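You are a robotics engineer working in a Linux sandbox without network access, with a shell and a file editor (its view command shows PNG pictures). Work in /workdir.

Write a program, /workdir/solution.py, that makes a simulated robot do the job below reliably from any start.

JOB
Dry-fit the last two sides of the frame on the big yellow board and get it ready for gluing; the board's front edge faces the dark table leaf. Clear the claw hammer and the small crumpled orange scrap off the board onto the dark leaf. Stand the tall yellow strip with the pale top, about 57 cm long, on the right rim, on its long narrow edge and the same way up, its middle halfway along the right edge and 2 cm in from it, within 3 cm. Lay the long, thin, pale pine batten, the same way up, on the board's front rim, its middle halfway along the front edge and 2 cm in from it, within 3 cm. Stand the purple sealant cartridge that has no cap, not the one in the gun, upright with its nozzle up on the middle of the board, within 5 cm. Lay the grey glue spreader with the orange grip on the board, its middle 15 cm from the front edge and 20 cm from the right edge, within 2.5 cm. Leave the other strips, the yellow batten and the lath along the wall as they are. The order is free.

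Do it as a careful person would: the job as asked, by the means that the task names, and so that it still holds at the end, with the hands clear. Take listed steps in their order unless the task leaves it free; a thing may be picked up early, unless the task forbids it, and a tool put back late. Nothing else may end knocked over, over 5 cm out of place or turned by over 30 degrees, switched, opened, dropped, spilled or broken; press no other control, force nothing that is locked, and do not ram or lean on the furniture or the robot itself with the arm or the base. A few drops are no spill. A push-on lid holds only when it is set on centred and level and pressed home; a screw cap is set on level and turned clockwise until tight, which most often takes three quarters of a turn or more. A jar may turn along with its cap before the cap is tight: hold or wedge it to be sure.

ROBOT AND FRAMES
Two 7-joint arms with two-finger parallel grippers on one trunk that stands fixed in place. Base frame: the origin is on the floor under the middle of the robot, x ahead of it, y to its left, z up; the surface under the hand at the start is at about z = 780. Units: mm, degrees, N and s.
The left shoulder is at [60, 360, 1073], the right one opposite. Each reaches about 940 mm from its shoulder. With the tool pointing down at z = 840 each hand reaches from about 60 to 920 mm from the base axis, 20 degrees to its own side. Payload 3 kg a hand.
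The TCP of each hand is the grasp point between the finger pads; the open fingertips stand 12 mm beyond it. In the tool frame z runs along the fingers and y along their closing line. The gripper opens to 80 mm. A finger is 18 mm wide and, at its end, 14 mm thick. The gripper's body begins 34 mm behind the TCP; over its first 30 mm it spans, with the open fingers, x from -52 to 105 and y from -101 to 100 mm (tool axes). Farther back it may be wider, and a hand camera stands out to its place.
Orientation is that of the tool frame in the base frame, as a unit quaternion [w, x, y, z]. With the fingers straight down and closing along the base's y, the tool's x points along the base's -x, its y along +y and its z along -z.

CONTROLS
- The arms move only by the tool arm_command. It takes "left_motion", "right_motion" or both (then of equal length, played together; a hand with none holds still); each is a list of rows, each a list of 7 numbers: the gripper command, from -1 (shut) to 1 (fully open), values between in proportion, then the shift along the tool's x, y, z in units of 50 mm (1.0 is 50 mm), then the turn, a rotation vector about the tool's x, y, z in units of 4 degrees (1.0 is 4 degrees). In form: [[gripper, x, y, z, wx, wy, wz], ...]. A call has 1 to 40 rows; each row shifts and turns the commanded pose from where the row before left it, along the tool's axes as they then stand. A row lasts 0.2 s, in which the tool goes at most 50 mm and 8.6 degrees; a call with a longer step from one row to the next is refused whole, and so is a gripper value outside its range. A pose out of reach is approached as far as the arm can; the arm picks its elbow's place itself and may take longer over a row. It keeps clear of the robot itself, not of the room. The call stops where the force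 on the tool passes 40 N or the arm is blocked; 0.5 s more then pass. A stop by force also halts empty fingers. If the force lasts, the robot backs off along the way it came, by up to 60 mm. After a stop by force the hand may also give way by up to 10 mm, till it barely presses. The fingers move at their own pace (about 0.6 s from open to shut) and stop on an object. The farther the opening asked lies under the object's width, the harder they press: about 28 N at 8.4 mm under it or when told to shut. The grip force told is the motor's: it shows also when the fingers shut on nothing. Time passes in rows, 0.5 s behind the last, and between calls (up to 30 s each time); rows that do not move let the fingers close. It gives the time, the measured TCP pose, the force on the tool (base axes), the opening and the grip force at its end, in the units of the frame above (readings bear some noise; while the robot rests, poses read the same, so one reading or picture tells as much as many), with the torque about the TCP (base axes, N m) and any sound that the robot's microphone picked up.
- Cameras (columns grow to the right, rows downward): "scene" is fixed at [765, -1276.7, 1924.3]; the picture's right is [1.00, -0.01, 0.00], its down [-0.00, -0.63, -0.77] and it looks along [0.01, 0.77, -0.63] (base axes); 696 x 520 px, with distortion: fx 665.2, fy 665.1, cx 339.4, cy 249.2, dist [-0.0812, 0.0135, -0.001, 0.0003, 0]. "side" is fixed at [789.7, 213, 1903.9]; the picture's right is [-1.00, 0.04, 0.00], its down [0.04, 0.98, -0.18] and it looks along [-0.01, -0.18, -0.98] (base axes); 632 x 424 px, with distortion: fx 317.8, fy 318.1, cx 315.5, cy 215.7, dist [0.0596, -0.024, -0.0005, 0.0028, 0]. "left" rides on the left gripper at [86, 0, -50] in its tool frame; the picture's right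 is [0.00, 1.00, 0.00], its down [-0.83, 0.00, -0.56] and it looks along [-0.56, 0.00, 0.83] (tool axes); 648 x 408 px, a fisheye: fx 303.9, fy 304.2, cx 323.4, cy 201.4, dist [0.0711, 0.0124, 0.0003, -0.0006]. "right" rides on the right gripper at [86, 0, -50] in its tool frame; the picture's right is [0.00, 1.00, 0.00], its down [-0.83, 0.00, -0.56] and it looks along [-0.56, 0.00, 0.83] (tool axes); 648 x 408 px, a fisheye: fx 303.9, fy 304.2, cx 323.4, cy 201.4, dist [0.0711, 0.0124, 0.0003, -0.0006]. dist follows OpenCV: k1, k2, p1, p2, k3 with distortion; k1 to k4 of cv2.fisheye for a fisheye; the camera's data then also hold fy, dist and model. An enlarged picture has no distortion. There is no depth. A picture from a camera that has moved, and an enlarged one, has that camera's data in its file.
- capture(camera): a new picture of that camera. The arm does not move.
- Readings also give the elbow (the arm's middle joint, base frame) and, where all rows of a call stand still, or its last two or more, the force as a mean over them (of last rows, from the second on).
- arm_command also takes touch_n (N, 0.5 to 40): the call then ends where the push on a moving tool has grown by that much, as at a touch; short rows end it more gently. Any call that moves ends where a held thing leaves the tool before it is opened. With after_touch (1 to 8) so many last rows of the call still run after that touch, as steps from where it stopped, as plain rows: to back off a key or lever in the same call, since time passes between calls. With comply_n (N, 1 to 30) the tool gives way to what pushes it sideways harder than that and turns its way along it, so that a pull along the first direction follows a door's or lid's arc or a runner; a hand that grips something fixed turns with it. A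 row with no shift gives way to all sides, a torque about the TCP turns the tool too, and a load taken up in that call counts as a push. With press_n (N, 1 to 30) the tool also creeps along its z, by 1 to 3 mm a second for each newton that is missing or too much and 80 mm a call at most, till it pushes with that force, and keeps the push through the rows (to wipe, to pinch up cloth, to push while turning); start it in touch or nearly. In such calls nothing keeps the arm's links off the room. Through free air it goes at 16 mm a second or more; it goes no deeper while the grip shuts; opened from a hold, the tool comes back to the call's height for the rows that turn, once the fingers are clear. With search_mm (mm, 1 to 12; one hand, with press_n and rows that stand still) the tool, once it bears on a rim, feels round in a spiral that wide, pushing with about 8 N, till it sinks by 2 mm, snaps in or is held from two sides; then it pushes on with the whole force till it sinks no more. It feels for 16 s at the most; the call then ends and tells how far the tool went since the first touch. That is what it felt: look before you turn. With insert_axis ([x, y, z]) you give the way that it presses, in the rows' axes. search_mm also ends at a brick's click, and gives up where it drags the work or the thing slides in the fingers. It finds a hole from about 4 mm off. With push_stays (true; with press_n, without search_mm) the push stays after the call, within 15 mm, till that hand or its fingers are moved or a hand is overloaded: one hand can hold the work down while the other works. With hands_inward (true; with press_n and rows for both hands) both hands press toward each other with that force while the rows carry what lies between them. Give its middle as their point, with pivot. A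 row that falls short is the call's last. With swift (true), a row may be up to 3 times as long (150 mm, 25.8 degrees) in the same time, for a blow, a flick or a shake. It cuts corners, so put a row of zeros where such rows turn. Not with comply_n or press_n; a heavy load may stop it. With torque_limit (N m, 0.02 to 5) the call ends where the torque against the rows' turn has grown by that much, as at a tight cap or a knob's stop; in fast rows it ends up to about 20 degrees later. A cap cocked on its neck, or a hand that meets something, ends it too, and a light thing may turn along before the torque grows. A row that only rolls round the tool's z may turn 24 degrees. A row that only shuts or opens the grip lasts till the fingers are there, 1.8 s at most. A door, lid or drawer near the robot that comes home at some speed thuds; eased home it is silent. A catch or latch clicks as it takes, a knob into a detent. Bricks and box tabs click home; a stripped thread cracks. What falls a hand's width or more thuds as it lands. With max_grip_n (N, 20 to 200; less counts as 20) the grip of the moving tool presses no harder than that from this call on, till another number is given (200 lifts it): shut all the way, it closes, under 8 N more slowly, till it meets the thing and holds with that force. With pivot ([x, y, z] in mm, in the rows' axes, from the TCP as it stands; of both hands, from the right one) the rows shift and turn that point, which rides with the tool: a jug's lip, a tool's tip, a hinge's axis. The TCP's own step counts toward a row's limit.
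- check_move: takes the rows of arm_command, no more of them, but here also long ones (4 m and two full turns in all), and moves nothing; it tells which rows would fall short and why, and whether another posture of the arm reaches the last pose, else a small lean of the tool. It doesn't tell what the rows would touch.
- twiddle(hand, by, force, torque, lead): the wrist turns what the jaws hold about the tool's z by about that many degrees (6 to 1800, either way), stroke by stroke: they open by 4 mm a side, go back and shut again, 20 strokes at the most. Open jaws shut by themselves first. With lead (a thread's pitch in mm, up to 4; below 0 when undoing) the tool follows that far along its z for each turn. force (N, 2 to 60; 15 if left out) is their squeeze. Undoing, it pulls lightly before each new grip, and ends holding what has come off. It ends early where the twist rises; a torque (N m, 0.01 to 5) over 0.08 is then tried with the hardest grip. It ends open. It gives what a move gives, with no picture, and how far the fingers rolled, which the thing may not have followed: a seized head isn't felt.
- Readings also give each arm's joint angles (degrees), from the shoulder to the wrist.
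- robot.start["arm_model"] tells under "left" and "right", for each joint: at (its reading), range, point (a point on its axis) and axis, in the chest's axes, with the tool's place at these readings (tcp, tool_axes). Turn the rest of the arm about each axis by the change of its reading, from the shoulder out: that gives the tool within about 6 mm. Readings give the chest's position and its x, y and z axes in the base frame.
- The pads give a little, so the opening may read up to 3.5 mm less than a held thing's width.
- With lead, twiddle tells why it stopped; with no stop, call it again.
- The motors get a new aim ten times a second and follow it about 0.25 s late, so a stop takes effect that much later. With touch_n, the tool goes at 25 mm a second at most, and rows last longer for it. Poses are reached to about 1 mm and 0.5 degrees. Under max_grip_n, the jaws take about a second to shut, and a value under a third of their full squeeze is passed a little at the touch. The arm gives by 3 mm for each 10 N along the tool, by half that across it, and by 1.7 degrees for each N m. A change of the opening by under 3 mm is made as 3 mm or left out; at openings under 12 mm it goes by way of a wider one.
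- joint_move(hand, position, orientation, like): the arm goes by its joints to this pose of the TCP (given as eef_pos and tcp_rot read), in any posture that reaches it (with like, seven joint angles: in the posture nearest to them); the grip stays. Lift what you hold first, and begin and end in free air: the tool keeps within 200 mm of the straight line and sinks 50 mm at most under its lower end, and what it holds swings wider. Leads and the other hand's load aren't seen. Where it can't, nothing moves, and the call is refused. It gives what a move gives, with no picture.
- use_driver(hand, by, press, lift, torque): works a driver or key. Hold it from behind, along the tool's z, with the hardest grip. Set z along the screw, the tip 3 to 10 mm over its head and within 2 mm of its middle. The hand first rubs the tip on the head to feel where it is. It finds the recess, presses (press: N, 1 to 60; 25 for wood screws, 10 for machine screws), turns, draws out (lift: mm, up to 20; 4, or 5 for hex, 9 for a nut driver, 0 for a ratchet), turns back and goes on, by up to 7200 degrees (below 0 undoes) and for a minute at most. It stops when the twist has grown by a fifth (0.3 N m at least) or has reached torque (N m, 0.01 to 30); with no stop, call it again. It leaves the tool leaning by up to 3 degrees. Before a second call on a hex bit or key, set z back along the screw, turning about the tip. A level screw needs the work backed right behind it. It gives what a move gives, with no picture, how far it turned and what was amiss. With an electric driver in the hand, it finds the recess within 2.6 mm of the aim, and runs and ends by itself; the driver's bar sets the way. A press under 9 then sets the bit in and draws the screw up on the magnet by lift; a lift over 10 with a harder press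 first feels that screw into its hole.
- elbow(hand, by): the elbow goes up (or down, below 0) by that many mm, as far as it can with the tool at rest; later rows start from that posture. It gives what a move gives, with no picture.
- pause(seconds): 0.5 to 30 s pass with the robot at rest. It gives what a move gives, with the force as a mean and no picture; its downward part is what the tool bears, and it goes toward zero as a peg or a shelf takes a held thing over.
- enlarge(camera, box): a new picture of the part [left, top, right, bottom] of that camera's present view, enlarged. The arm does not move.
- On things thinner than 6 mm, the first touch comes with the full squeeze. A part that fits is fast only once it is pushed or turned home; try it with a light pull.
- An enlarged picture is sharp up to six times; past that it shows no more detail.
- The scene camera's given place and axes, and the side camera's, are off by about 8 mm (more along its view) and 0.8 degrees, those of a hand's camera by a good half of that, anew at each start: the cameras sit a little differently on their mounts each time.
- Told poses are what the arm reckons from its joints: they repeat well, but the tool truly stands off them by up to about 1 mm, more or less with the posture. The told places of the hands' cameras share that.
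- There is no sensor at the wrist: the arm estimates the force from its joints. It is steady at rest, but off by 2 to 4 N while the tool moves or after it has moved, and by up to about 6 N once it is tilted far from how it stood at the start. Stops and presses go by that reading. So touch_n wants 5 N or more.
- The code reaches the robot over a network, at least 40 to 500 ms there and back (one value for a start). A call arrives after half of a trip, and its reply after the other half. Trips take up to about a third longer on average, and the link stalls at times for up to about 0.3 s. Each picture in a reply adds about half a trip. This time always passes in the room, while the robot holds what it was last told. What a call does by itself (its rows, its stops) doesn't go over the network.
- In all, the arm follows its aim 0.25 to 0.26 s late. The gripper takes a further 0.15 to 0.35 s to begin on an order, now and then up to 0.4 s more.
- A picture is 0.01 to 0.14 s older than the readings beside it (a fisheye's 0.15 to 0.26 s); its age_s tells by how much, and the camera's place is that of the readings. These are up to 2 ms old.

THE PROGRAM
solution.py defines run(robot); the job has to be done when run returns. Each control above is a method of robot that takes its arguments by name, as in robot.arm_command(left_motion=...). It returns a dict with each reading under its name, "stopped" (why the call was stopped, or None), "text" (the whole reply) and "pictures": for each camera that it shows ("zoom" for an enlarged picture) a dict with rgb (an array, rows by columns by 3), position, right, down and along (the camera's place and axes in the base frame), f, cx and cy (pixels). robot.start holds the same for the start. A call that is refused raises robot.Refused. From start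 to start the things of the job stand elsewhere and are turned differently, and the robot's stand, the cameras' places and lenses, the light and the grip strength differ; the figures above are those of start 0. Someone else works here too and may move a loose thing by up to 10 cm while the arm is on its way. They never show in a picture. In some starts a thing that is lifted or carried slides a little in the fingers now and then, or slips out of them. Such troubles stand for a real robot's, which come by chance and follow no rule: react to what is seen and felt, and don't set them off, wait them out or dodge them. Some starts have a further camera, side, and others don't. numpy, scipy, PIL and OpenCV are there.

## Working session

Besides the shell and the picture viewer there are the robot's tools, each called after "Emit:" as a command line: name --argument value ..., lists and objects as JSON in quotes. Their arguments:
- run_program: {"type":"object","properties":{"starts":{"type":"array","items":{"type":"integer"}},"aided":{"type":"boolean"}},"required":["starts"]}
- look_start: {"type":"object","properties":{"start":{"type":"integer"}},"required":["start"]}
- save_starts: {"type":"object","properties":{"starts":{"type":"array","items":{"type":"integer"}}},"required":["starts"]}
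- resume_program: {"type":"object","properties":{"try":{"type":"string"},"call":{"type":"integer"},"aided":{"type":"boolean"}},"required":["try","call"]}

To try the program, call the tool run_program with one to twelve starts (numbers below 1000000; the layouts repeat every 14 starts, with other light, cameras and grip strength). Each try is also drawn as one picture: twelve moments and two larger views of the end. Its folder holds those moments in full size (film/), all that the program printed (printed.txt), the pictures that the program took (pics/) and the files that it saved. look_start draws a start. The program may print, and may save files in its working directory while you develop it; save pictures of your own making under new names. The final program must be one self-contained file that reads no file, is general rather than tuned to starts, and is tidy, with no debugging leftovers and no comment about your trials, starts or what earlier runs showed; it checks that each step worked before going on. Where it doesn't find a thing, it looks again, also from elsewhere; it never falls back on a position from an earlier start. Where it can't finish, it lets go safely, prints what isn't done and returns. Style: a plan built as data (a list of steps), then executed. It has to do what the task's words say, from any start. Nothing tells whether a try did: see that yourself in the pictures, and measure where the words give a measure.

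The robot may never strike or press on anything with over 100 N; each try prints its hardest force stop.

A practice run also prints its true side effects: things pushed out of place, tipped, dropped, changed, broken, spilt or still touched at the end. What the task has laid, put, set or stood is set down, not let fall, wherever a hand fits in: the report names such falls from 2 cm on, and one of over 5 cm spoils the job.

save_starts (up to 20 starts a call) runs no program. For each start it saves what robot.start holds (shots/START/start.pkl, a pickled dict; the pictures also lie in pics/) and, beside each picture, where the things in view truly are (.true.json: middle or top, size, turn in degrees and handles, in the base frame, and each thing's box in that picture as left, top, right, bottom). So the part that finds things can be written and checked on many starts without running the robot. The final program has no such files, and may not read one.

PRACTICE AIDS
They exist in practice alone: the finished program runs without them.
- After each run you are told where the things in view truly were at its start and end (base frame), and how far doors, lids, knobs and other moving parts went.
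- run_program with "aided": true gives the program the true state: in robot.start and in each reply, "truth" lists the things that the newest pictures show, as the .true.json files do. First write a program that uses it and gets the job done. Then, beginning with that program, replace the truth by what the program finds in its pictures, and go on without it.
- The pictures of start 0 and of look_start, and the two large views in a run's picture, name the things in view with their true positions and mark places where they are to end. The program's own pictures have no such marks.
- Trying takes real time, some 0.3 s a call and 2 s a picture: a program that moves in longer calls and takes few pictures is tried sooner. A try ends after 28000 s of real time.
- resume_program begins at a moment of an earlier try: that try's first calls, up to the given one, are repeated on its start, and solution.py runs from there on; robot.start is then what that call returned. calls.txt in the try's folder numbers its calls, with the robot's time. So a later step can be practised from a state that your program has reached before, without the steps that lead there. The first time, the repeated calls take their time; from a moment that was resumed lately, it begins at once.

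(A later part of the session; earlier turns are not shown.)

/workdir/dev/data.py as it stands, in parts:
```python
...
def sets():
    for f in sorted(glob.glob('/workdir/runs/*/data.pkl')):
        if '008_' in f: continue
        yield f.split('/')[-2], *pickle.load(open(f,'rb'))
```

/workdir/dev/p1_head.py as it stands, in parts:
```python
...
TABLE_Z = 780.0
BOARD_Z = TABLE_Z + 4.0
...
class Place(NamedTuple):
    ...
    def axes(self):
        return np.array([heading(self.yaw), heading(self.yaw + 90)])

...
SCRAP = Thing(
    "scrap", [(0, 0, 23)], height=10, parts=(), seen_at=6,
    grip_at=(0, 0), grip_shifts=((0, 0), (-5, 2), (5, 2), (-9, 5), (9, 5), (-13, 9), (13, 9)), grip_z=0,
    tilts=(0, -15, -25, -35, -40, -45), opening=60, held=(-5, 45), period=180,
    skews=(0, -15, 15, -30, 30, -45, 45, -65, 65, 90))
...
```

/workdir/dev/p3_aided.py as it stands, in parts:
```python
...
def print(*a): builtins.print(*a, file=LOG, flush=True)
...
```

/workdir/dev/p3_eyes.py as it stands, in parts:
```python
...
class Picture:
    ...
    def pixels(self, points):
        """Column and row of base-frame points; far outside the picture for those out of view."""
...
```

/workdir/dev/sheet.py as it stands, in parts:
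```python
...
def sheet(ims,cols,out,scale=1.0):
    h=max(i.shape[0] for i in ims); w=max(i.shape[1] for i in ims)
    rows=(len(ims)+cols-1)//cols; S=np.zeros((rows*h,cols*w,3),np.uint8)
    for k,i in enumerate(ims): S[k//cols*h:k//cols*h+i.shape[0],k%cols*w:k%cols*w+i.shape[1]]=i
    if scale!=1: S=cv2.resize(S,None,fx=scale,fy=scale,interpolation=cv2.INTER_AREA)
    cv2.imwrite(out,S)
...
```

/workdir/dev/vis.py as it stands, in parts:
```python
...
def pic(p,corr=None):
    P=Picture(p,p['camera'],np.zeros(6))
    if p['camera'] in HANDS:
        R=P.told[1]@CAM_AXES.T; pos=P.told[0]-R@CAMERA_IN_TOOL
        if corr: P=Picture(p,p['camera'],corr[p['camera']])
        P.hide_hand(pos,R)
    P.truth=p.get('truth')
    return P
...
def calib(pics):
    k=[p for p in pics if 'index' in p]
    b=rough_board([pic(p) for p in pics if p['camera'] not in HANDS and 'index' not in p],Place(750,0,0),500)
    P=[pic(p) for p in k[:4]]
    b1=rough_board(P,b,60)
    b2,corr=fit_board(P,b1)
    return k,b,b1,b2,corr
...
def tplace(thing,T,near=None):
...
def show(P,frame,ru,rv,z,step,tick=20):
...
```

```bash
cd /workdir/dev && cat p4_plan.py && cat data.py vis.py t3.py t4.py mk_aided.sh truth.py
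```

```text
# ---------------------------------------------------------------- choosing a carry

class Grip(NamedTuple):
    point: tuple       # in the thing's frame
    turn: float        # of the hand against the thing
    tilt: float


class Carry(NamedTuple):
    cost: float
    hand: str
    grip: Grip
    pick: Pose
    put: Pose
    target: Place
    route: tuple = ()  # from the lifted thing to above its target
    away: tuple = ()   # of the open hand afterwards

    @property
    def manner(self):
        return self.hand, self.grip.turn, self.grip.tilt

    @property
    def upright(self):
        return self.put.tilt > 60


class Bench:
    """What is known of the board, the leaf and the things, and the carries that this allows."""

    def __init__(self, arms, board, leaf_edge):
        self.arms, self.board, self.leaf_edge = arms, board, leaf_edge
        self.places = {}
        self.standing = None

    def support(self, xy):
        u, v = self.board.to_own(xy)
        return BOARD_Z if abs(u) < -FRONT and abs(v) < -RIGHT else TABLE_Z

    def on_leaf(self, thing, place, margin):
        columns = thing.columns(place, 0)
        u = self.board.to_own(columns[:, :2])[:, 0] - (self.leaf_edge - LEAF_WIDTH / 2)
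        return (np.abs(u) + columns[:, 2]).max() < LEAF_WIDTH / 2 - margin

    def meets(self, thing, place, goal):
        if isinstance(goal, OnLeaf):
            return self.on_leaf(thing, place, 3)
        if isinstance(goal, Upright):
            return False
        aligned = goal.turn is None or abs(wrap(place.yaw - self.board.yaw - goal.turn, 180)) < 2.5
        return aligned and np.linalg.norm(place.xy - self.board.to_base(goal[:2])) < goal.within

    def obstacles(self, but=None):
        columns = [thing.columns(place, self.support(place.xy) + thing.height)
                   for thing, place in self.places.items() if thing is not but]
        if self.standing is not None:
            columns.append([[*self.standing, CARTRIDGE_RADIUS + 15, BOARD_Z + CARTRIDGE_LENGTH]])
        return np.vstack(columns) if columns else np.zeros((0, 4))

    def beyond(self, columns):
        """How far columns reach out of the free room: over the board or in front of it."""
        (u, v), radius = self.board.to_own(columns[:, :2]).T, columns[:, 2]
        beside = np.minimum(np.abs(v) + radius + RIGHT + 5, np.maximum(u + radius - FRONT + 25, RIGHT - 170 - v))
        beside = np.where(columns[:, 3] > TABLE_Z + 115, 0, beside)
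        return max(beside.max(), (u + radius + FRONT).max(), (190 - columns[:, 0]).max(), 0)

    def hand_at(self, thing, place, grip):
        xy = place.to_base(grip.point)
        cosine, sine = heading(abs(grip.tilt))
        height = max(thing.grip_z, 12 * cosine + 8 * sine + 1.5)
        return Pose(*xy, self.support(place.xy) + height, place.yaw + grip.turn, grip.tilt)

    def free(self, thing, spots):
        others = self.obstacles(thing)
        return [(place, cost) for place, cost in spots if gap(thing.columns(place, TABLE_Z), others) > 35]

    def in_the_way(self, thing, goal):
        """The other things that lie where this one is to go."""
        if isinstance(goal, OnLeaf):
            return []
        room = thing.columns(self.board.at(goal.u, goal.v, getattr(goal, "turn", 0) or 0), TABLE_Z)
        if isinstance(goal, Upright):
            room = np.array([[*self.board.to_base(goal[:2]), CARTRIDGE_RADIUS, TABLE_Z]])
        return [other for other, place in self.places.items()
                if other is not thing and gap(room, other.columns(place, BOARD_Z + 50)) < 14]

    def leaf_spots(self, thing, goal):
        middle = self.board.to_own((self.board.x, goal.y))[1]
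        spots = [(self.board.at(self.leaf_edge - LEAF_WIDTH / 2 + du, middle + dv, turn), abs(du) / 25 + abs(dv) / 30)
                 for du in (0, -40, 40) for dv in (0, -60, 60, -130, 130, 220) for turn in goal.turns]
        return self.free(thing, [(place, cost) for place, cost in spots if self.on_leaf(thing, place, 15)])

    def relay_spots(self, thing):
        """Free places between the two arms, each with how much worse it is than the best."""
        middle = self.board.to_own((self.board.x, 0))[1]
        spots = [(self.board.at(u, middle + dv, turn + flip), abs(u + 100) / 40 + abs(dv) / 40 + abs(turn) / 20)
                 for u in (-60, -100, -140) for dv in range(-60, 181, 40)
                 for turn in (0, 12, 24, -15) for flip in range(0, int(thing.period), 180)]
        return self.free(thing, spots) + self.leaf_spots(thing, OnLeaf(100, (90, 270)))

    def targets(self, thing, goal, hand):
        """Places that would meet the goal, each with how much worse it is than the best."""
        if isinstance(goal, Place):
            return [(goal._replace(yaw=goal.yaw + turn), 0) for turn in range(0, 360, int(thing.period))]
        if isinstance(goal, OnLeaf):
            return self.leaf_spots(thing, goal)
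        if isinstance(goal, OnBoard):
            turns = ANY_TURN if goal.turn is None else (goal.turn, goal.turn + 180)
            return [(self.board.at(goal.u, goal.v, turn), 0) for turn in turns]
        middle = self.board.to_base(goal[:2])
        out = self.arms.outward(hand, middle)
        return [(Place(*(middle - back * heading(out)), out - SIDE[hand] * aside), abs(aside - 45) / 5)
                for aside in (45, 55, 35) for back in (140, 190) if SIDE[hand] * middle[1] > 0]

    def picks(self, thing, place):
        """The grips that a hand can take on the thing at that place: (cost, hand, grip, pose)."""
        others, picks = self.obstacles(thing), []
        for hand, (shift, cost), skew, flip, tilt in itertools.product(
                HANDS, thing.grip_shifts, thing.skews, (0, 180), thing.tilts):
            grip = Grip(thing.grip_at + shift * heading(skew), skew + flip,
                        -tilt if thing is CARTRIDGE and flip else tilt)
            for pose in self.arms.windings(hand, self.hand_at(thing, place, grip), 0):
                room = gap(self.arms.columns(hand, pose, thing.opening), others)
                if room > -6:
                    picks.append((cost + abs(tilt) / 8 + abs(skew) / 8 + max(0, 8 - room) + self.strain(hand, pose)
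                                  + abs(pose.yaw - self.arms.aim[hand].yaw) / 200, hand, grip, pose))
        return sorted(picks, key=lambda pick: pick[0])

    def strain(self, hand, pose):
        return max(0, 20 - self.arms.posture(hand, pose)[1]) * 0.4

    def options(self, thing, picks, goal, most):
        """The best pairs of a pick and a put, as carries without a route."""
        others, options = self.obstacles(thing), []
        targets = {hand: self.targets(thing, goal, hand) for hand in HANDS}
        pairs = [(cost + worse + abs(wrap(target.yaw + grip.turn - pick.yaw)) / 90, hand, grip, pick, target)
                 for cost, hand, grip, pick in picks for target, worse in targets[hand]
                 if not (isinstance(goal, Upright) and grip.turn)]
        for cost, hand, grip, pick, target in sorted(pairs, key=lambda pair: pair[0]):
            for put in self.arms.windings(hand, self.hand_at(thing, target, grip), 5):
                if isinstance(goal, Upright) or gap(self.arms.columns(hand, put, thing.opening), others) > 3:
                    swing = max(0, abs(put.yaw - pick.yaw) - 180) / 20
                    options.append(Carry(cost + swing + self.strain(hand, put), hand, grip, pick, put, target))
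            if len(options) >= most:
                break
        return sorted(options, key=lambda option: option.cost)

    def choose(self, thing, goal, banned):
        """The best carry to the goal or to a spot from which the goal is easier; None if there is none."""
        place = self.places[thing]
        u, v = self.board.to_own(place.xy)
        if thing is CARTRIDGE and v < RIGHT and u > -20:
            return self.drawing(place, banned)
        picks = [pick for pick in self.picks(thing, place) if (pick[1], *pick[2][1:]) not in banned]
        direct = self.routed(thing, place, goal, self.options(thing, picks, goal, 40))
        if direct and direct.cost < max(8, picks[0][0] + 6):
            return direct
        relays = []
        for spot, cost in sorted(self.relay_spots(thing), key=lambda spot: spot[1]):
            there = np.linalg.norm(spot.xy - place.xy) > 40 and self.options(thing, picks, spot, 8)
            onward = there and self.options(thing, self.picks(thing, spot), goal, 8)
            if onward:
                relays.append((cost + there[0].cost + onward[0].cost, spot, there, onward))
            if len(relays) >= 24:
                break
        for cost, spot, there, onward in sorted(relays, key=lambda relay: relay[0]):
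            if direct and direct.cost < cost + 4:
                break
            carry = self.routed(thing, spot, goal, onward) and self.routed(thing, place, spot, there)
            if carry:
                return carry
        return direct

    def drawing(self, place, banned):
        """Slides the cartridge by its front end out of the clutter beside the board."""
        target = place.at(85, 0)
        for hand, flip, tilt in itertools.product(HANDS[::-1], (180, 0), (0, 8, 15)):
            grip = Grip(np.array([86.0, 0.0]), flip, tilt)
            for pick in self.arms.windings(hand, self.hand_at(CARTRIDGE, place, grip), 15):
                put = pick.shifted(*(target.xy - place.xy))
                carry = Carry(0, hand, grip, pick, put, target, [pick.shifted(dz=3), put.shifted(dz=3)],
                              [put.shifted(dz=70)])
                if carry.manner not in banned:
                    return carry
        return None

    def routed(self, thing, place, goal, options):
        """The first of the options that has a clear route, a low one if there is any."""
        for lifts, carry in itertools.product(((20, 32, 44), (70, 125)), options):
            route = self.route(thing, place, carry, lifts)
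            if route:
                carry = carry._replace(route=route, away=[carry.put.shifted(dz=70)])
                carry = self.raised(carry, goal) if isinstance(goal, Upright) else carry
                if carry:
                    return carry
        return None

    def route(self, thing, place, carry, lifts):
        """The lowest clear way between the two poses of the hand that holds the thing."""
        hand, grip, pick = carry.hand, carry.grip, carry.pick
        others, rest = self.obstacles(thing), self.support(place.xy)

        def load(pose):
            frame = Place(pose.x, pose.y, pose.yaw - grip.turn)
            return thing.columns(frame.at(*-grip.point), pose.z - pick.z + rest)

        def clear(route):
            ends = [load(route[0]), load(route[-1])]
            room = min(8, *(gap(end, others) - 1 for end in ends))
            reach = max(self.beyond(end) for end in ends) + 1
            fine = subdivide(route, 35, 7)
            return (all(self.beyond(load(pose)) <= reach and gap(load(pose), others) >= room for pose in fine)
                    and all(self.arms.can_take(hand, pose, 0)
                            and gap(self.arms.columns(hand, pose, 40), others) > 0 for pose in fine))

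        inward = unit(self.board.xy - pick.xyz[:2]) * (6 if self.beyond(load(pick)) > 0 else 0)
        for lift in lifts:
            z = pick.z - rest + BOARD_Z + lift
            first, last = pick.shifted(*inward)._replace(z=z), carry.put._replace(z=z)
            for between in self.detours(first, last):
                if clear([first, *between, last]):
                    return [first, *between, last]
        return None

    def detours(self, first, last):
        """Lists of poses to go by: none, or by a lane along the board's front or over the board."""
        yield []
        (_, v0), (_, v1) = self.board.to_own([first[:2], last[:2]])
        inside = np.clip(v0, -200, 200)
        for u in (FRONT - 90, FRONT - 150, FRONT - 30, FRONT + 120):
            for vs in ([v0], [v1], [inside], [v0, v1], [inside, v1]):
                for yaw in (first.yaw, last.yaw):
                    yield [Pose(*self.board.to_base((u, v)), first.z, turn, first.tilt)
                           for v, turn in zip(vs, (yaw, last.yaw))]

    def raised(self, carry, goal):
        """The carry, ended by swinging the cartridge upright with its base kept low over the board."""
        lying, below = carry.route[-1], carry.grip.point[0] - CARTRIDGE_BASE
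        ahead = heading(lying.yaw)
        spot = self.board.to_base(goal[:2]) - (CARTRIDGE.grip_z - CARTRIDGE_RADIUS) * ahead
        swing = []
        for angle in range(15, 91, 15):
            cosine, sine = heading(angle)
            xy = lying.xyz[:2] + (spot - lying.xyz[:2]) * angle / 90
            z = BOARD_Z + 22 + below * sine + CARTRIDGE.grip_z * cosine
            swing.append(Pose(*xy, z, lying.yaw, lying.tilt + angle))
        put = swing[-1].shifted(dz=-22)
        away = [put.shifted(*(-60 * ahead), 12), put.shifted(*(-170 * ahead), 60)]
        others = self.obstacles(CARTRIDGE)
        if all(self.arms.can_take(carry.hand, pose) and gap(self.arms.columns(carry.hand, pose, 80), others) > 5
               for pose in [*swing, put, *away]):
            return carry._replace(route=carry.route + swing, put=put, away=away, target=self.board.at(goal.u, goal.v))
        return None
import pickle,glob,numpy as np
def sets():
    for f in sorted(glob.glob('/workdir/runs/*/data.pkl')):
        if '008_' in f: continue
        yield f.split('/')[-2], *pickle.load(open(f,'rb'))
import sys,time; sys.path.insert(0,'/workdir/dev')
from data import *; from truth import *; from sheet import sheet
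DEBUG={}
exec(''.join(open('/workdir/dev/'+f).read() for f in ('p1_head.py','p2_arms.py','p3_eyes.py')))
np.set_printoptions(precision=1,suppress=True,linewidth=200)
CAM_AXES=np.array([[0,1,0],[-0.8290,0,-0.5592],[-0.5592,0,0.8290]]).T
def pic(p,corr=None):
    P=Picture(p,p['camera'],np.zeros(6))
    if p['camera'] in HANDS:
        R=P.told[1]@CAM_AXES.T; pos=P.told[0]-R@CAMERA_IN_TOOL
        if corr: P=Picture(p,p['camera'],corr[p['camera']])
        P.hide_hand(pos,R)
    P.truth=p.get('truth')
    return P
def tboard(T):
    t=T['yellow board:top']; return Place(*t['top'][:2],t['yaw']+90)
def calib(pics):
    k=[p for p in pics if 'index' in p]
    b=rough_board([pic(p) for p in pics if p['camera'] not in HANDS and 'index' not in p],Place(750,0,0),500)
    P=[pic(p) for p in k[:4]]
    b1=rough_board(P,b,60)
    b2,corr=fit_board(P,b1)
    return k,b,b1,b2,corr
NAMES = {'hammer': 'claw hammer', 'scrap': 'creased film scrap', 'strip': 'yellow frame strip', 'batten': 'thin pine batten', 'cartridge': 'sealant cartridge', 'spreader': 'plastic glue spreader'}
THINGS={t.name:t for t in (HAMMER,SCRAP,STRIP,BATTEN,CARTRIDGE,SPREADER)}
def tplace(thing,T,near=None):
    t=T[NAMES[thing.name]]; c=np.array(t['centre'][:2])
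    if thing is SCRAP:
        k=np.array(t['own_corners'])[:,:2]; return Place(*c,bearing(k[3]-k[0]+k[2]-k[1]))
    if thing is CARTRIDGE:
        yaw=t['yaw']-90
        if near and abs(wrap(yaw-near[2]))>90: yaw+=180
        return Place(*(c-47.5*heading(yaw)),yaw)
    return Place(*c,t['yaw'])
def show(P,frame,ru,rv,z,step,tick=20):
    L=P.sample(grid(frame,span(ru,step),span(rv,step),z)); im=np.clip(np.exp(L[...,:3])-10,0,255)*(0.4+0.6*L[...,3:])
    im=np.ascontiguousarray(im.astype(np.uint8).transpose(1,0,2)[::-1,:,::-1])
    h,w=im.shape[:2]
    if tick:
      for u in span(ru,tick):
        for v in span(rv,tick): cv2.circle(im,(int(w//2+u/step),int(h//2-v/step)),2 if u==0 or v==0 else 1,(0,255,0) if u%100==0 else (0,0,255),-1)
    return im
from vis import *
def obst(places,but):
    c=[THINGS[n].columns(Place(*p),BOARD_Z+THINGS[n].height) for n,p in places.items() if n!=but]
    return np.vstack(c) if c else np.zeros((0,4))
only=sys.argv[1:]
for n,pics,log in sets():
    k,b,b1,board,corr=calib(pics); byi={p['index']:p for p in k}; out={}
    for name,idx,places in log:
        th=THINGS[name]
        if name=='scrap' or (only and name not in only): continue
        P=[pic(byi[i],corr) for i in idx]; near=places.get(name); T=tplace(th,P[-1].truth,near)
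        if th is HAMMER: T=T.at(0,5)
        def bias(xy):
            u,v=np.moveaxis(board.to_own(xy),-1,0)
            return np.where((u<250)&(u>-560)&(v>-640)&((v<370)|(u<-300)),0,-9)-(np.linalg.norm(xy-near[:2],axis=-1)/5000 if near else 0)
        t=time.time()
        f=find_shape(th,P,Place(*near) if near else board.at(-150,-130),130 if near else 520,obst(places,name),bias)
        out.setdefault(name,[]).append('%.2f'%DEBUG['score']+(' (%d %d %.1f)'%(*T.to_own(f.xy),wrap(f.yaw-T.yaw,th.period)) if f else ' NONE')+' %.0fs'%(time.time()-t))
    print(n)
    for a,b in out.items(): print('  ',a[:6],' | '.join(b),flush=True)
from vis import *
name=sys.argv[1]; th=THINGS[name]; ims=[]
for n,pics,log in sets():
    if n not in sys.argv[2:]: continue
    k,b,b1,board,corr=calib(pics); byi={p['index']:p for p in k}
    for nm,idx,places in log:
        if nm!=name: continue
        for i in idx:
            P=pic(byi[i],corr); T=tplace(th,P.truth,places.get(name))
            im=show(P,T,th.extent+70,30 if th.period==180 else 50,TABLE_Z+th.seen_at+2,0.9 if th.period==180 else 1.4,0)
            if im.mean()<8: continue
            h,w=im.shape[:2]
            for e in (-1,1): cv2.line(im,(int(w//2+e*th.parts[0].length/2/(0.9 if th.period==180 else 1.4)),0),(int(w//2+e*th.parts[0].length/2/(0.9 if th.period==180 else 1.4)),12),(0,0,255),2)
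            cv2.putText(im,'%s %d'%(n[-1],i-k[0]['index']),(0,12),0,.45,(0,255,0)); ims.append(im)
sheet(ims,2 if th.period==180 else 4,'/tmp/a.png')
cd /workdir; cat dev/p1_head.py dev/p2_arms.py dev/p3_aided.py dev/p4_plan.py dev/p5_job.py > solution.py
import json,glob,pickle
def truth(s):
    T={}
    for f in sorted(glob.glob(f'/workdir/shots/{s}/pics/*.true.json')):
        for t in json.load(open(f))['things']:
            k=t['name']+('' if 'centre' in t else ':top')
            T.setdefault(k,t)
    return T
def start(s): return pickle.load(open(f'/workdir/shots/{s}/start.pkl','rb'))
if __name__=='__main__':
    for n in ['yellow board','dark table leaf:top','claw hammer','creased film scrap','yellow frame strip','thin pine batten','sealant cartridge','plastic glue spreader','short chipboard strip','red nozzle cap']:
        print(n)
        for s in range(14):
            t=truth(s).get(n)
            if t: print('  ',s,t.get('centre',t.get('top')),t.get('size'),t.get('yaw'),t.get('tilt'),t.get('foot_top_z'),t.get('top_z',''),t.get('lies_open',''))
            else: print('  ',s,None)
    names=set()
    for s in range(14):
        names|=set(truth(s))
        S=start(s); print(s,list(S['pictures']),S['left_eef_pos'],S['right_eef_pos'],S['chest position'],S['pictures']['scene']['position'],S['pictures']['scene']['rgb'].shape,S['pictures']['scene']['f'],S['pictures']['left']['rgb'].shape,S['pictures']['left']['f'],S['pictures']['left']['model'])
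    print(names)
```

```bash
cd /workdir && ls runs && cat dev/sheet.py dev/t1.py dev/t5.py && ls shots | head -50 && cd dev && python - <<'E'
from vis import *
for n,pics,log in sets():
    print(n,len(pics),[(p['camera'],p['rgb'].shape[:2],p.get('model'),round(p['f'])) for p in pics[:5]])
    print('   ',[(a,b) for a,b,c in log])
E
```

```text
003_start7
004_start0
005_start0
006_start0
007_start0
008_start0
009_start0
009_start1
010_start0
010_start2
010_start3
010_start4
011_start11
011_start15
011_start22
011_start5
011_start7
import sys,cv2,numpy as np
def sheet(ims,cols,out,scale=1.0):
    h=max(i.shape[0] for i in ims); w=max(i.shape[1] for i in ims)
    rows=(len(ims)+cols-1)//cols; S=np.zeros((rows*h,cols*w,3),np.uint8)
    for k,i in enumerate(ims): S[k//cols*h:k//cols*h+i.shape[0],k%cols*w:k%cols*w+i.shape[1]]=i
    if scale!=1: S=cv2.resize(S,None,fx=scale,fy=scale,interpolation=cv2.INTER_AREA)
    cv2.imwrite(out,S)
if __name__=='__main__':
    sheet([cv2.imread(f) for f in sys.argv[3:]],int(sys.argv[2]),sys.argv[1])
from vis import *
import os
for s in sorted(map(int,os.listdir('/workdir/shots'))):
    S=start(s); T=tboard(truth(s)); t=time.time()
    b=rough_board([pic(dict(S['pictures']['scene'],camera='scene'))],Place(750,0,0),500)
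    b2=rough_board([pic(dict(p,camera=c)) for c,p in S['pictures'].items() if c not in HANDS],Place(750,0,0),500)
    print(s,b and np.subtract(b,T).round(),b2 and np.subtract(b2,T).round(),end=' | ')
print()
for n,pics,log in sets():
    t=time.time(); k,b,b1,b2,corr=calib(pics); T=tboard(k[3]['truth'])
    print(n,np.subtract(b,T),np.subtract(b1,T),np.subtract(b2,T),corr['left'],corr['right'],DEBUG['fit'],'%.1f'%(time.time()-t))
from vis import *
for n,pics,log in sets():
    if n not in ('010_start3','010_start4'): continue
    k,b,b1,board,corr=calib(pics)
    for i in (0,2,19):
        P=pic(k[i],corr); T=tplace(SPREADER,P.truth)
        for step in (6,1):
            m=level_map(P,T,120,step,791,[]); v=turned(m,0,int(90/step),int(90/step))
            sc=[part_score(v,p,step,False) for p in SPREADER.parts]; c=int(90/step)
            print(n,i,step,[round(float(s[c,c]),2) for s in sc],round(float(sum(sc).max()),2),np.subtract(np.unravel_index(sum(sc).argmax(),sc[0].shape),c)*step)
        print('   ',(np.exp(v[c,c-50:c+51:6,:3])-10).astype(int).tolist())
0
1
10
1000
1001
11
12
123456
13
14
15
16
17
18
19
2
20
21
22
23
24
25
26
27
3
4
5
50003
6
7
77777
8
9
999999
009_start0 9 [('scene', (520, 696), 'radial', 665), ('right', (408, 648), 'fisheye', 304), ('left', (408, 648), 'fisheye', 304), ('side', (424, 632), 'radial', 318), ('left', (408, 648), 'fisheye', 304)]
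    [('hammer', [4, 5, 6, 7]), ('strip', [4, 5, 6, 7]), ('batten', [4, 5, 6, 7]), ('cartridge', [4, 5, 6, 7]), ('spreader', [4, 5, 6, 7]), ('scrap', [4, 5, 6, 7]), ('hammer', [8])]
009_start1 29 [('scene', (520, 696), 'radial', 486), ('right', (408, 648), 'fisheye', 304), ('left', (408, 648), 'fisheye', 304), ('side', (424, 632), 'radial', 350), ('left', (408, 648), 'fisheye', 304)]
    [('hammer', [4, 5, 6, 7]), ('strip', [4, 5, 6, 7]), ('batten', [4, 5, 6, 7]), ('cartridge', [4, 5, 6, 7]), ('spreader', [4, 5, 6, 7]), ('scrap', [4, 5, 6, 7]), ('hammer', [8]), ('hammer', [9]), ('cartridge', [10]), ('cartridge', [11]), ('cartridge', [12]), ('cartridge', [13]), ('cartridge', [14]), ('cartridge', [15]), ('strip', [16]), ('strip', [17]), ('strip', [18]), ('strip', [19]), ('scrap', [20]), ('scrap', [21]), ('batten', [22]), ('batten', [23]), ('spreader', [24]), ('spreader', [25]), ('cartridge', [26])]
010_start0 27 [('scene', (520, 696), 'radial', 665), ('right', (408, 648), 'fisheye', 304), ('left', (408, 648), 'fisheye', 304), ('side', (424, 632), 'radial', 318), ('left', (408, 648), 'fisheye', 304)]
    [('hammer', [4, 5, 6, 7]), ('strip', [4, 5, 6, 7]), ('batten', [4, 5, 6, 7]), ('cartridge', [4, 5, 6, 7]), ('spreader', [4, 5, 6, 7]), ('scrap', [4, 5, 6, 7]), ('hammer', [8]), ('hammer', [9]), ('cartridge', [10]), ('cartridge', [11]), ('cartridge', [12]), ('cartridge', [13]), ('strip', [14]), ('strip', [15]), ('strip', [16]), ('strip', [17]), ('scrap', [18]), ('scrap', [19]), ('batten', [20]), ('batten', [21]), ('spreader', [22]), ('spreader', [23]), ('cartridge', [24])]
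010_start2 27 [('scene', (520, 696), 'radial', 491), ('right', (408, 648), 'fisheye', 304), ('left', (408, 648), 'fisheye', 304), ('side', (424, 632), 'radial', 407), ('left', (408, 648), 'fisheye', 304)]
    [('hammer', [4, 5, 6, 7]), ('strip', [4, 5, 6, 7]), ('batten', [4, 5, 6, 7]), ('cartridge', [4, 5, 6, 7]), ('spreader', [4, 5, 6, 7]), ('scrap', [4, 5, 6, 7]), ('hammer', [8]), ('hammer', [9]), ('cartridge', [10]), ('cartridge', [11]), ('cartridge', [12]), ('cartridge', [13]), ('strip', [14]), ('strip', [15]), ('strip', [16]), ('strip', [17]), ('scrap', [18]), ('scrap', [19]), ('batten', [20]), ('batten', [21]), ('spreader', [22]), ('spreader', [23]), ('cartridge', [24])]
010_start3 27 [('scene', (520, 696), 'radial', 523), ('right', (408, 648), 'fisheye', 304), ('left', (408, 648), 'fisheye', 304), ('side', (424, 632), 'radial', 389), ('left', (408, 648), 'fisheye', 304)]
    [('hammer', [4, 5, 6, 7]), ('strip', [4, 5, 6, 7]), ('batten', [4, 5, 6, 7]), ('cartridge', [4, 5, 6, 7]), ('spreader', [4, 5, 6, 7]), ('scrap', [4, 5, 6, 7]), ('hammer', [8]), ('hammer', [9]), ('cartridge', [10]), ('cartridge', [11]), ('cartridge', [12]), ('cartridge', [13]), ('strip', [14]), ('strip', [15]), ('strip', [16]), ('strip', [17]), ('scrap', [18]), ('scrap', [19]), ('batten', [20]), ('batten', [21]), ('spreader', [22]), ('spreader', [23]), ('cartridge', [24])]
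010_start4 27 [('scene', (520, 696), 'radial', 665), ('right', (408, 648), 'fisheye', 304), ('left', (408, 648), 'fisheye', 304), ('side', (424, 632), 'radial', 429), ('left', (408, 648), 'fisheye', 304)]
    [('hammer', [4, 5, 6, 7]), ('strip', [4, 5, 6, 7]), ('batten', [4, 5, 6, 7]), ('cartridge', [4, 5, 6, 7]), ('spreader', [4, 5, 6, 7]), ('scrap', [4, 5, 6, 7]), ('hammer', [8]), ('hammer', [9]), ('cartridge', [10]), ('cartridge', [11]), ('cartridge', [12]), ('cartridge', [13]), ('strip', [14]), ('strip', [15]), ('strip', [16]), ('strip', [17]), ('scrap', [18]), ('scrap', [19]), ('batten', [20]), ('batten', [21]), ('spreader', [22]), ('spreader', [23]), ('cartridge', [24])]
011_start11 24 [('scene', (520, 696), 'radial', 665), ('right', (408, 648), 'fisheye', 304), ('left', (408, 648), 'fisheye', 304), ('side', (424, 632), 'radial', 350), ('left', (408, 648), 'fisheye', 304)]
    [('hammer', [4, 5, 6, 7]), ('strip', [4, 5, 6, 7]), ('batten', [4, 5, 6, 7]), ('cartridge', [4, 5, 6, 7]), ('spreader', [4, 5, 6, 7]), ('scrap', [4, 5, 6, 7]), ('hammer', [8]), ('hammer', [9]), ('cartridge', [10]), ('cartridge', [11]), ('cartridge', [12]), ('cartridge', [13]), ('strip', [14]), ('strip', [15]), ('scrap', [16]), ('scrap', [17]), ('batten', [18]), ('batten', [19]), ('spreader', [20]), ('spreader', [21]), ('cartridge', [22])]
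011_start15 28 [('scene', (520, 696), 'radial', 665), ('right', (408, 648), 'fisheye', 304), ('left', (408, 648), 'fisheye', 304), ('side', (424, 632), 'radial', 367), ('left', (408, 648), 'fisheye', 304)]
    [('hammer', [4, 5, 6, 7]), ('strip', [4, 5, 6, 7]), ('batten', [4, 5, 6, 7]), ('cartridge', [4, 5, 6, 7]), ('spreader', [4, 5, 6, 7]), ('scrap', [4, 5, 6, 7]), ('hammer', [8]), ('hammer', [9]), ('cartridge', [10]), ('cartridge', [11]), ('cartridge', [12]), ('cartridge', [13]), ('spreader', [14]), ('spreader', [15]), ('strip', [16]), ('strip', [17]), ('strip', [18]), ('strip', [19]), ('scrap', [20]), ('scrap', [21]), ('batten', [22]), ('batten', [23]), ('spreader', [24]), ('spreader', [25]), ('cartridge', [26])]
011_start22 26 [('scene', (520, 696), 'radial', 528), ('right', (408, 648), 'fisheye', 304), ('left', (408, 648), 'fisheye', 304), ('side', (424, 632), 'radial', 388), ('left', (408, 648), 'fisheye', 304)]
    [('hammer', [4, 5, 6, 7]), ('strip', [4, 5, 6, 7]), ('batten', [4, 5, 6, 7]), ('cartridge', [4, 5, 6, 7]), ('spreader', [4, 5, 6, 7]), ('scrap', [4, 5, 6, 7]), ('hammer', [8]), ('hammer', [9]), ('cartridge', [10]), ('cartridge', [11]), ('cartridge', [12]), ('cartridge', [13]), ('strip', [14]), ('strip', [15]), ('strip', [16]), ('strip', [17]), ('scrap', [18]), ('scrap', [19]), ('batten', [20]), ('batten', [21]), ('spreader', [22]), ('spreader', [23]), ('cartridge', [24])]
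011_start5 26 [('scene', (520, 696), 'radial', 499), ('right', (408, 648), 'fisheye', 304), ('left', (408, 648), 'fisheye', 304), ('side', (424, 632), 'radial', 390), ('left', (408, 648), 'fisheye', 304)]
    [('hammer', [4, 5, 6, 7]), ('strip', [4, 5, 6, 7]), ('batten', [4, 5, 6, 7]), ('cartridge', [4, 5, 6, 7]), ('spreader', [4, 5, 6, 7]), ('scrap', [4, 5, 6, 7]), ('hammer', [8]), ('hammer', [9]), ('cartridge', [10]), ('cartridge', [11]), ('cartridge', [12]), ('cartridge', [13]), ('strip', [14]), ('strip', [15]), ('strip', [16]), ('strip', [17]), ('scrap', [18]), ('scrap', [19]), ('batten', [20]), ('batten', [21]), ('spreader', [22]), ('spreader', [23]), ('cartridge', [24])]
011_start7 26 [('scene', (520, 696), 'radial', 665), ('right', (408, 648), 'fisheye', 304), ('left', (408, 648), 'fisheye', 304), ('side', (424, 632), 'radial', 354), ('left', (408, 648), 'fisheye', 304)]
    [('hammer', [4, 5, 6, 7]), ('strip', [4, 5, 6, 7]), ('batten', [4, 5, 6, 7]), ('cartridge', [4, 5, 6, 7]), ('spreader', [4, 5, 6, 7]), ('scrap', [4, 5, 6, 7]), ('hammer', [8]), ('hammer', [9]), ('cartridge', [10]), ('cartridge', [11]), ('cartridge', [12]), ('cartridge', [13]), ('strip', [14]), ('strip', [15]), ('strip', [16]), ('strip', [17]), ('scrap', [18]), ('scrap', [19]), ('batten', [20]), ('batten', [21]), ('spreader', [22]), ('spreader', [23]), ('cartridge', [24])]
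```

View /workdir/start0/pics/000_side.png

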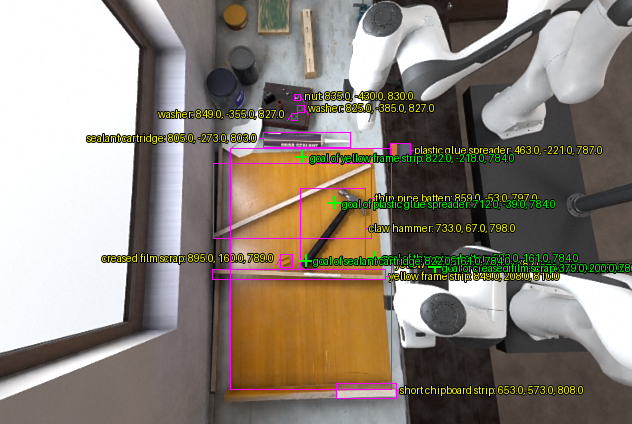

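```bash
cd /workdir/dev && cat > t6.py <<'E'
from vis import *
n0=sys.argv[1]; idx=list(map(int,sys.argv[3:]))
for n,pics,log in sets():
    if n!=n0: continue
    ims=[]
    for i in idx:
        im=np.ascontiguousarray(pics[i]['rgb'][...,::-1]); cv2.putText(im,str(i),(5,20),0,.7,(0,255,0),2); ims.append(im)
    sheet(ims,2 if len(ims)<=4 else 3,'/tmp/a.png',float(sys.argv[2]))
E
python t6.py 011_start7 1 4 5 6 7
```

```text
(no output)
```

View /tmp/a.png

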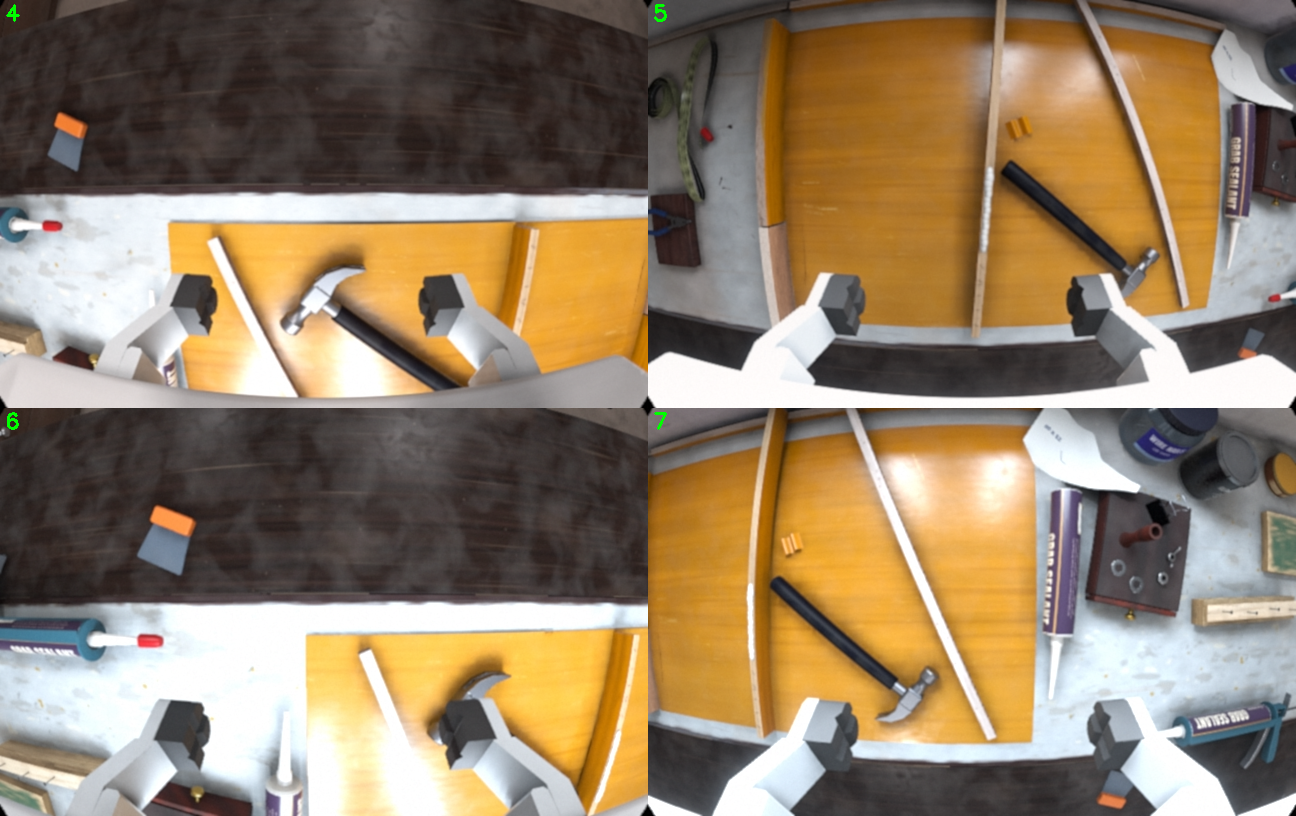

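```bash
cd /workdir/dev && cat > t7.py <<'E'
from vis import *
ims=[]
for n,pics,log in sets():
    if n in('009_start0',): continue
    k,b,b1,board,corr=calib(pics); byi={p['index']:p for p in k}
    row=[]
    for nm,idx,places in log:
        if nm!='scrap': continue
        for i in idx:
            P=pic(byi[i],corr); T=tplace(SCRAP,P.truth)
            im=show(P,T,50,50,TABLE_Z+8,0.6,0)
            if im.mean()<8: continue
            cv2.putText(im,'%s %d'%(n[9:],i),(0,12),0,.45,(0,255,0)); row.append(im)
    ims+=row[-4:]
sheet(ims,8,'/tmp/a.png')
E
python t7.py
```

```text
(no output)
```

View /tmp/a.png

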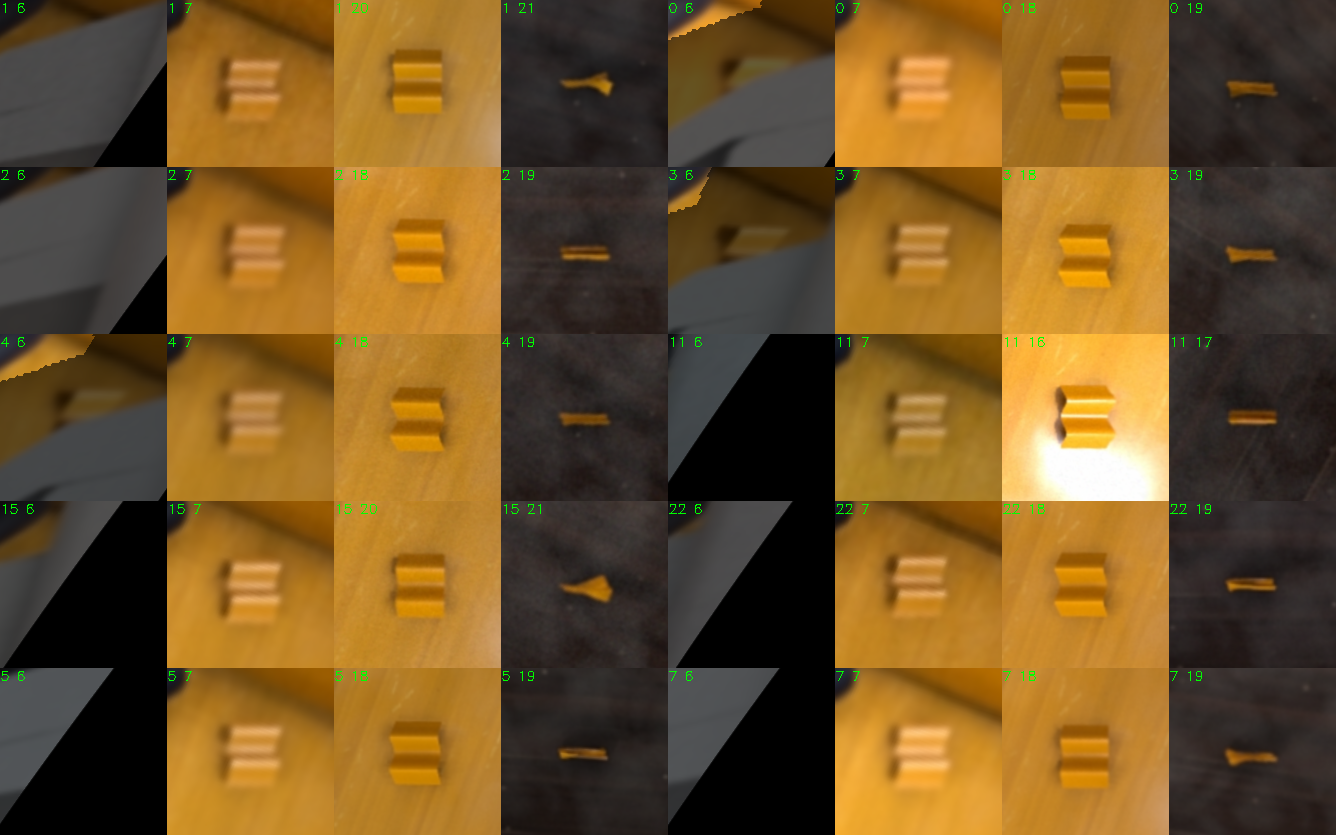

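```bash
cd /workdir/dev && cat > t8.py <<'E'
from vis import *
ims=[]
for n,pics,log in sets():
    if not n.startswith('011'): continue
    k,b,b1,board,corr=calib(pics); p=k[-1]; P=pic(p,corr)
    im=np.ascontiguousarray(p['rgb'][...,::-1])
    pts=np.array([[*board.xy,BOARD_Z+z] for z in range(0,320,20)])
    px,ok=P.pixels(pts)
    for q in px: cv2.circle(im,tuple(map(int,q)),2,(0,255,0),-1)
    print(n,P.position,P.axes[:,2],p['truth']['sealant cartridge']['centre'],np.round(board))
    ims.append(im)
sheet(ims[:4],2,'/tmp/a.png')
E
python t8.py
```

```text
011_start11 [635.7 442.8 905.4] [ 0.5 -0.7  0.6] [772.0, 259.0, 941.0] [772. 261.  -0.]
011_start15 [760.7 348.9 898.6] [ 0.4 -0.7  0.6] [873.0, 158.0, 942.0] [874. 159.  -0.]
011_start22 [697.8 394.3 899.1] [ 0.5 -0.7  0.6] [823.0, 210.0, 942.0] [822. 212.   0.]
011_start5 [695.5 405.6 896.8] [ 0.5 -0.7  0.6] [825.0, 209.0, 941.0] [824. 210.  -0.]
011_start7 [731.2 447.7 896. ] [ 0.5 -0.6  0.6] [874.0, 258.0, 941.0] [874. 260.  -0.]
```

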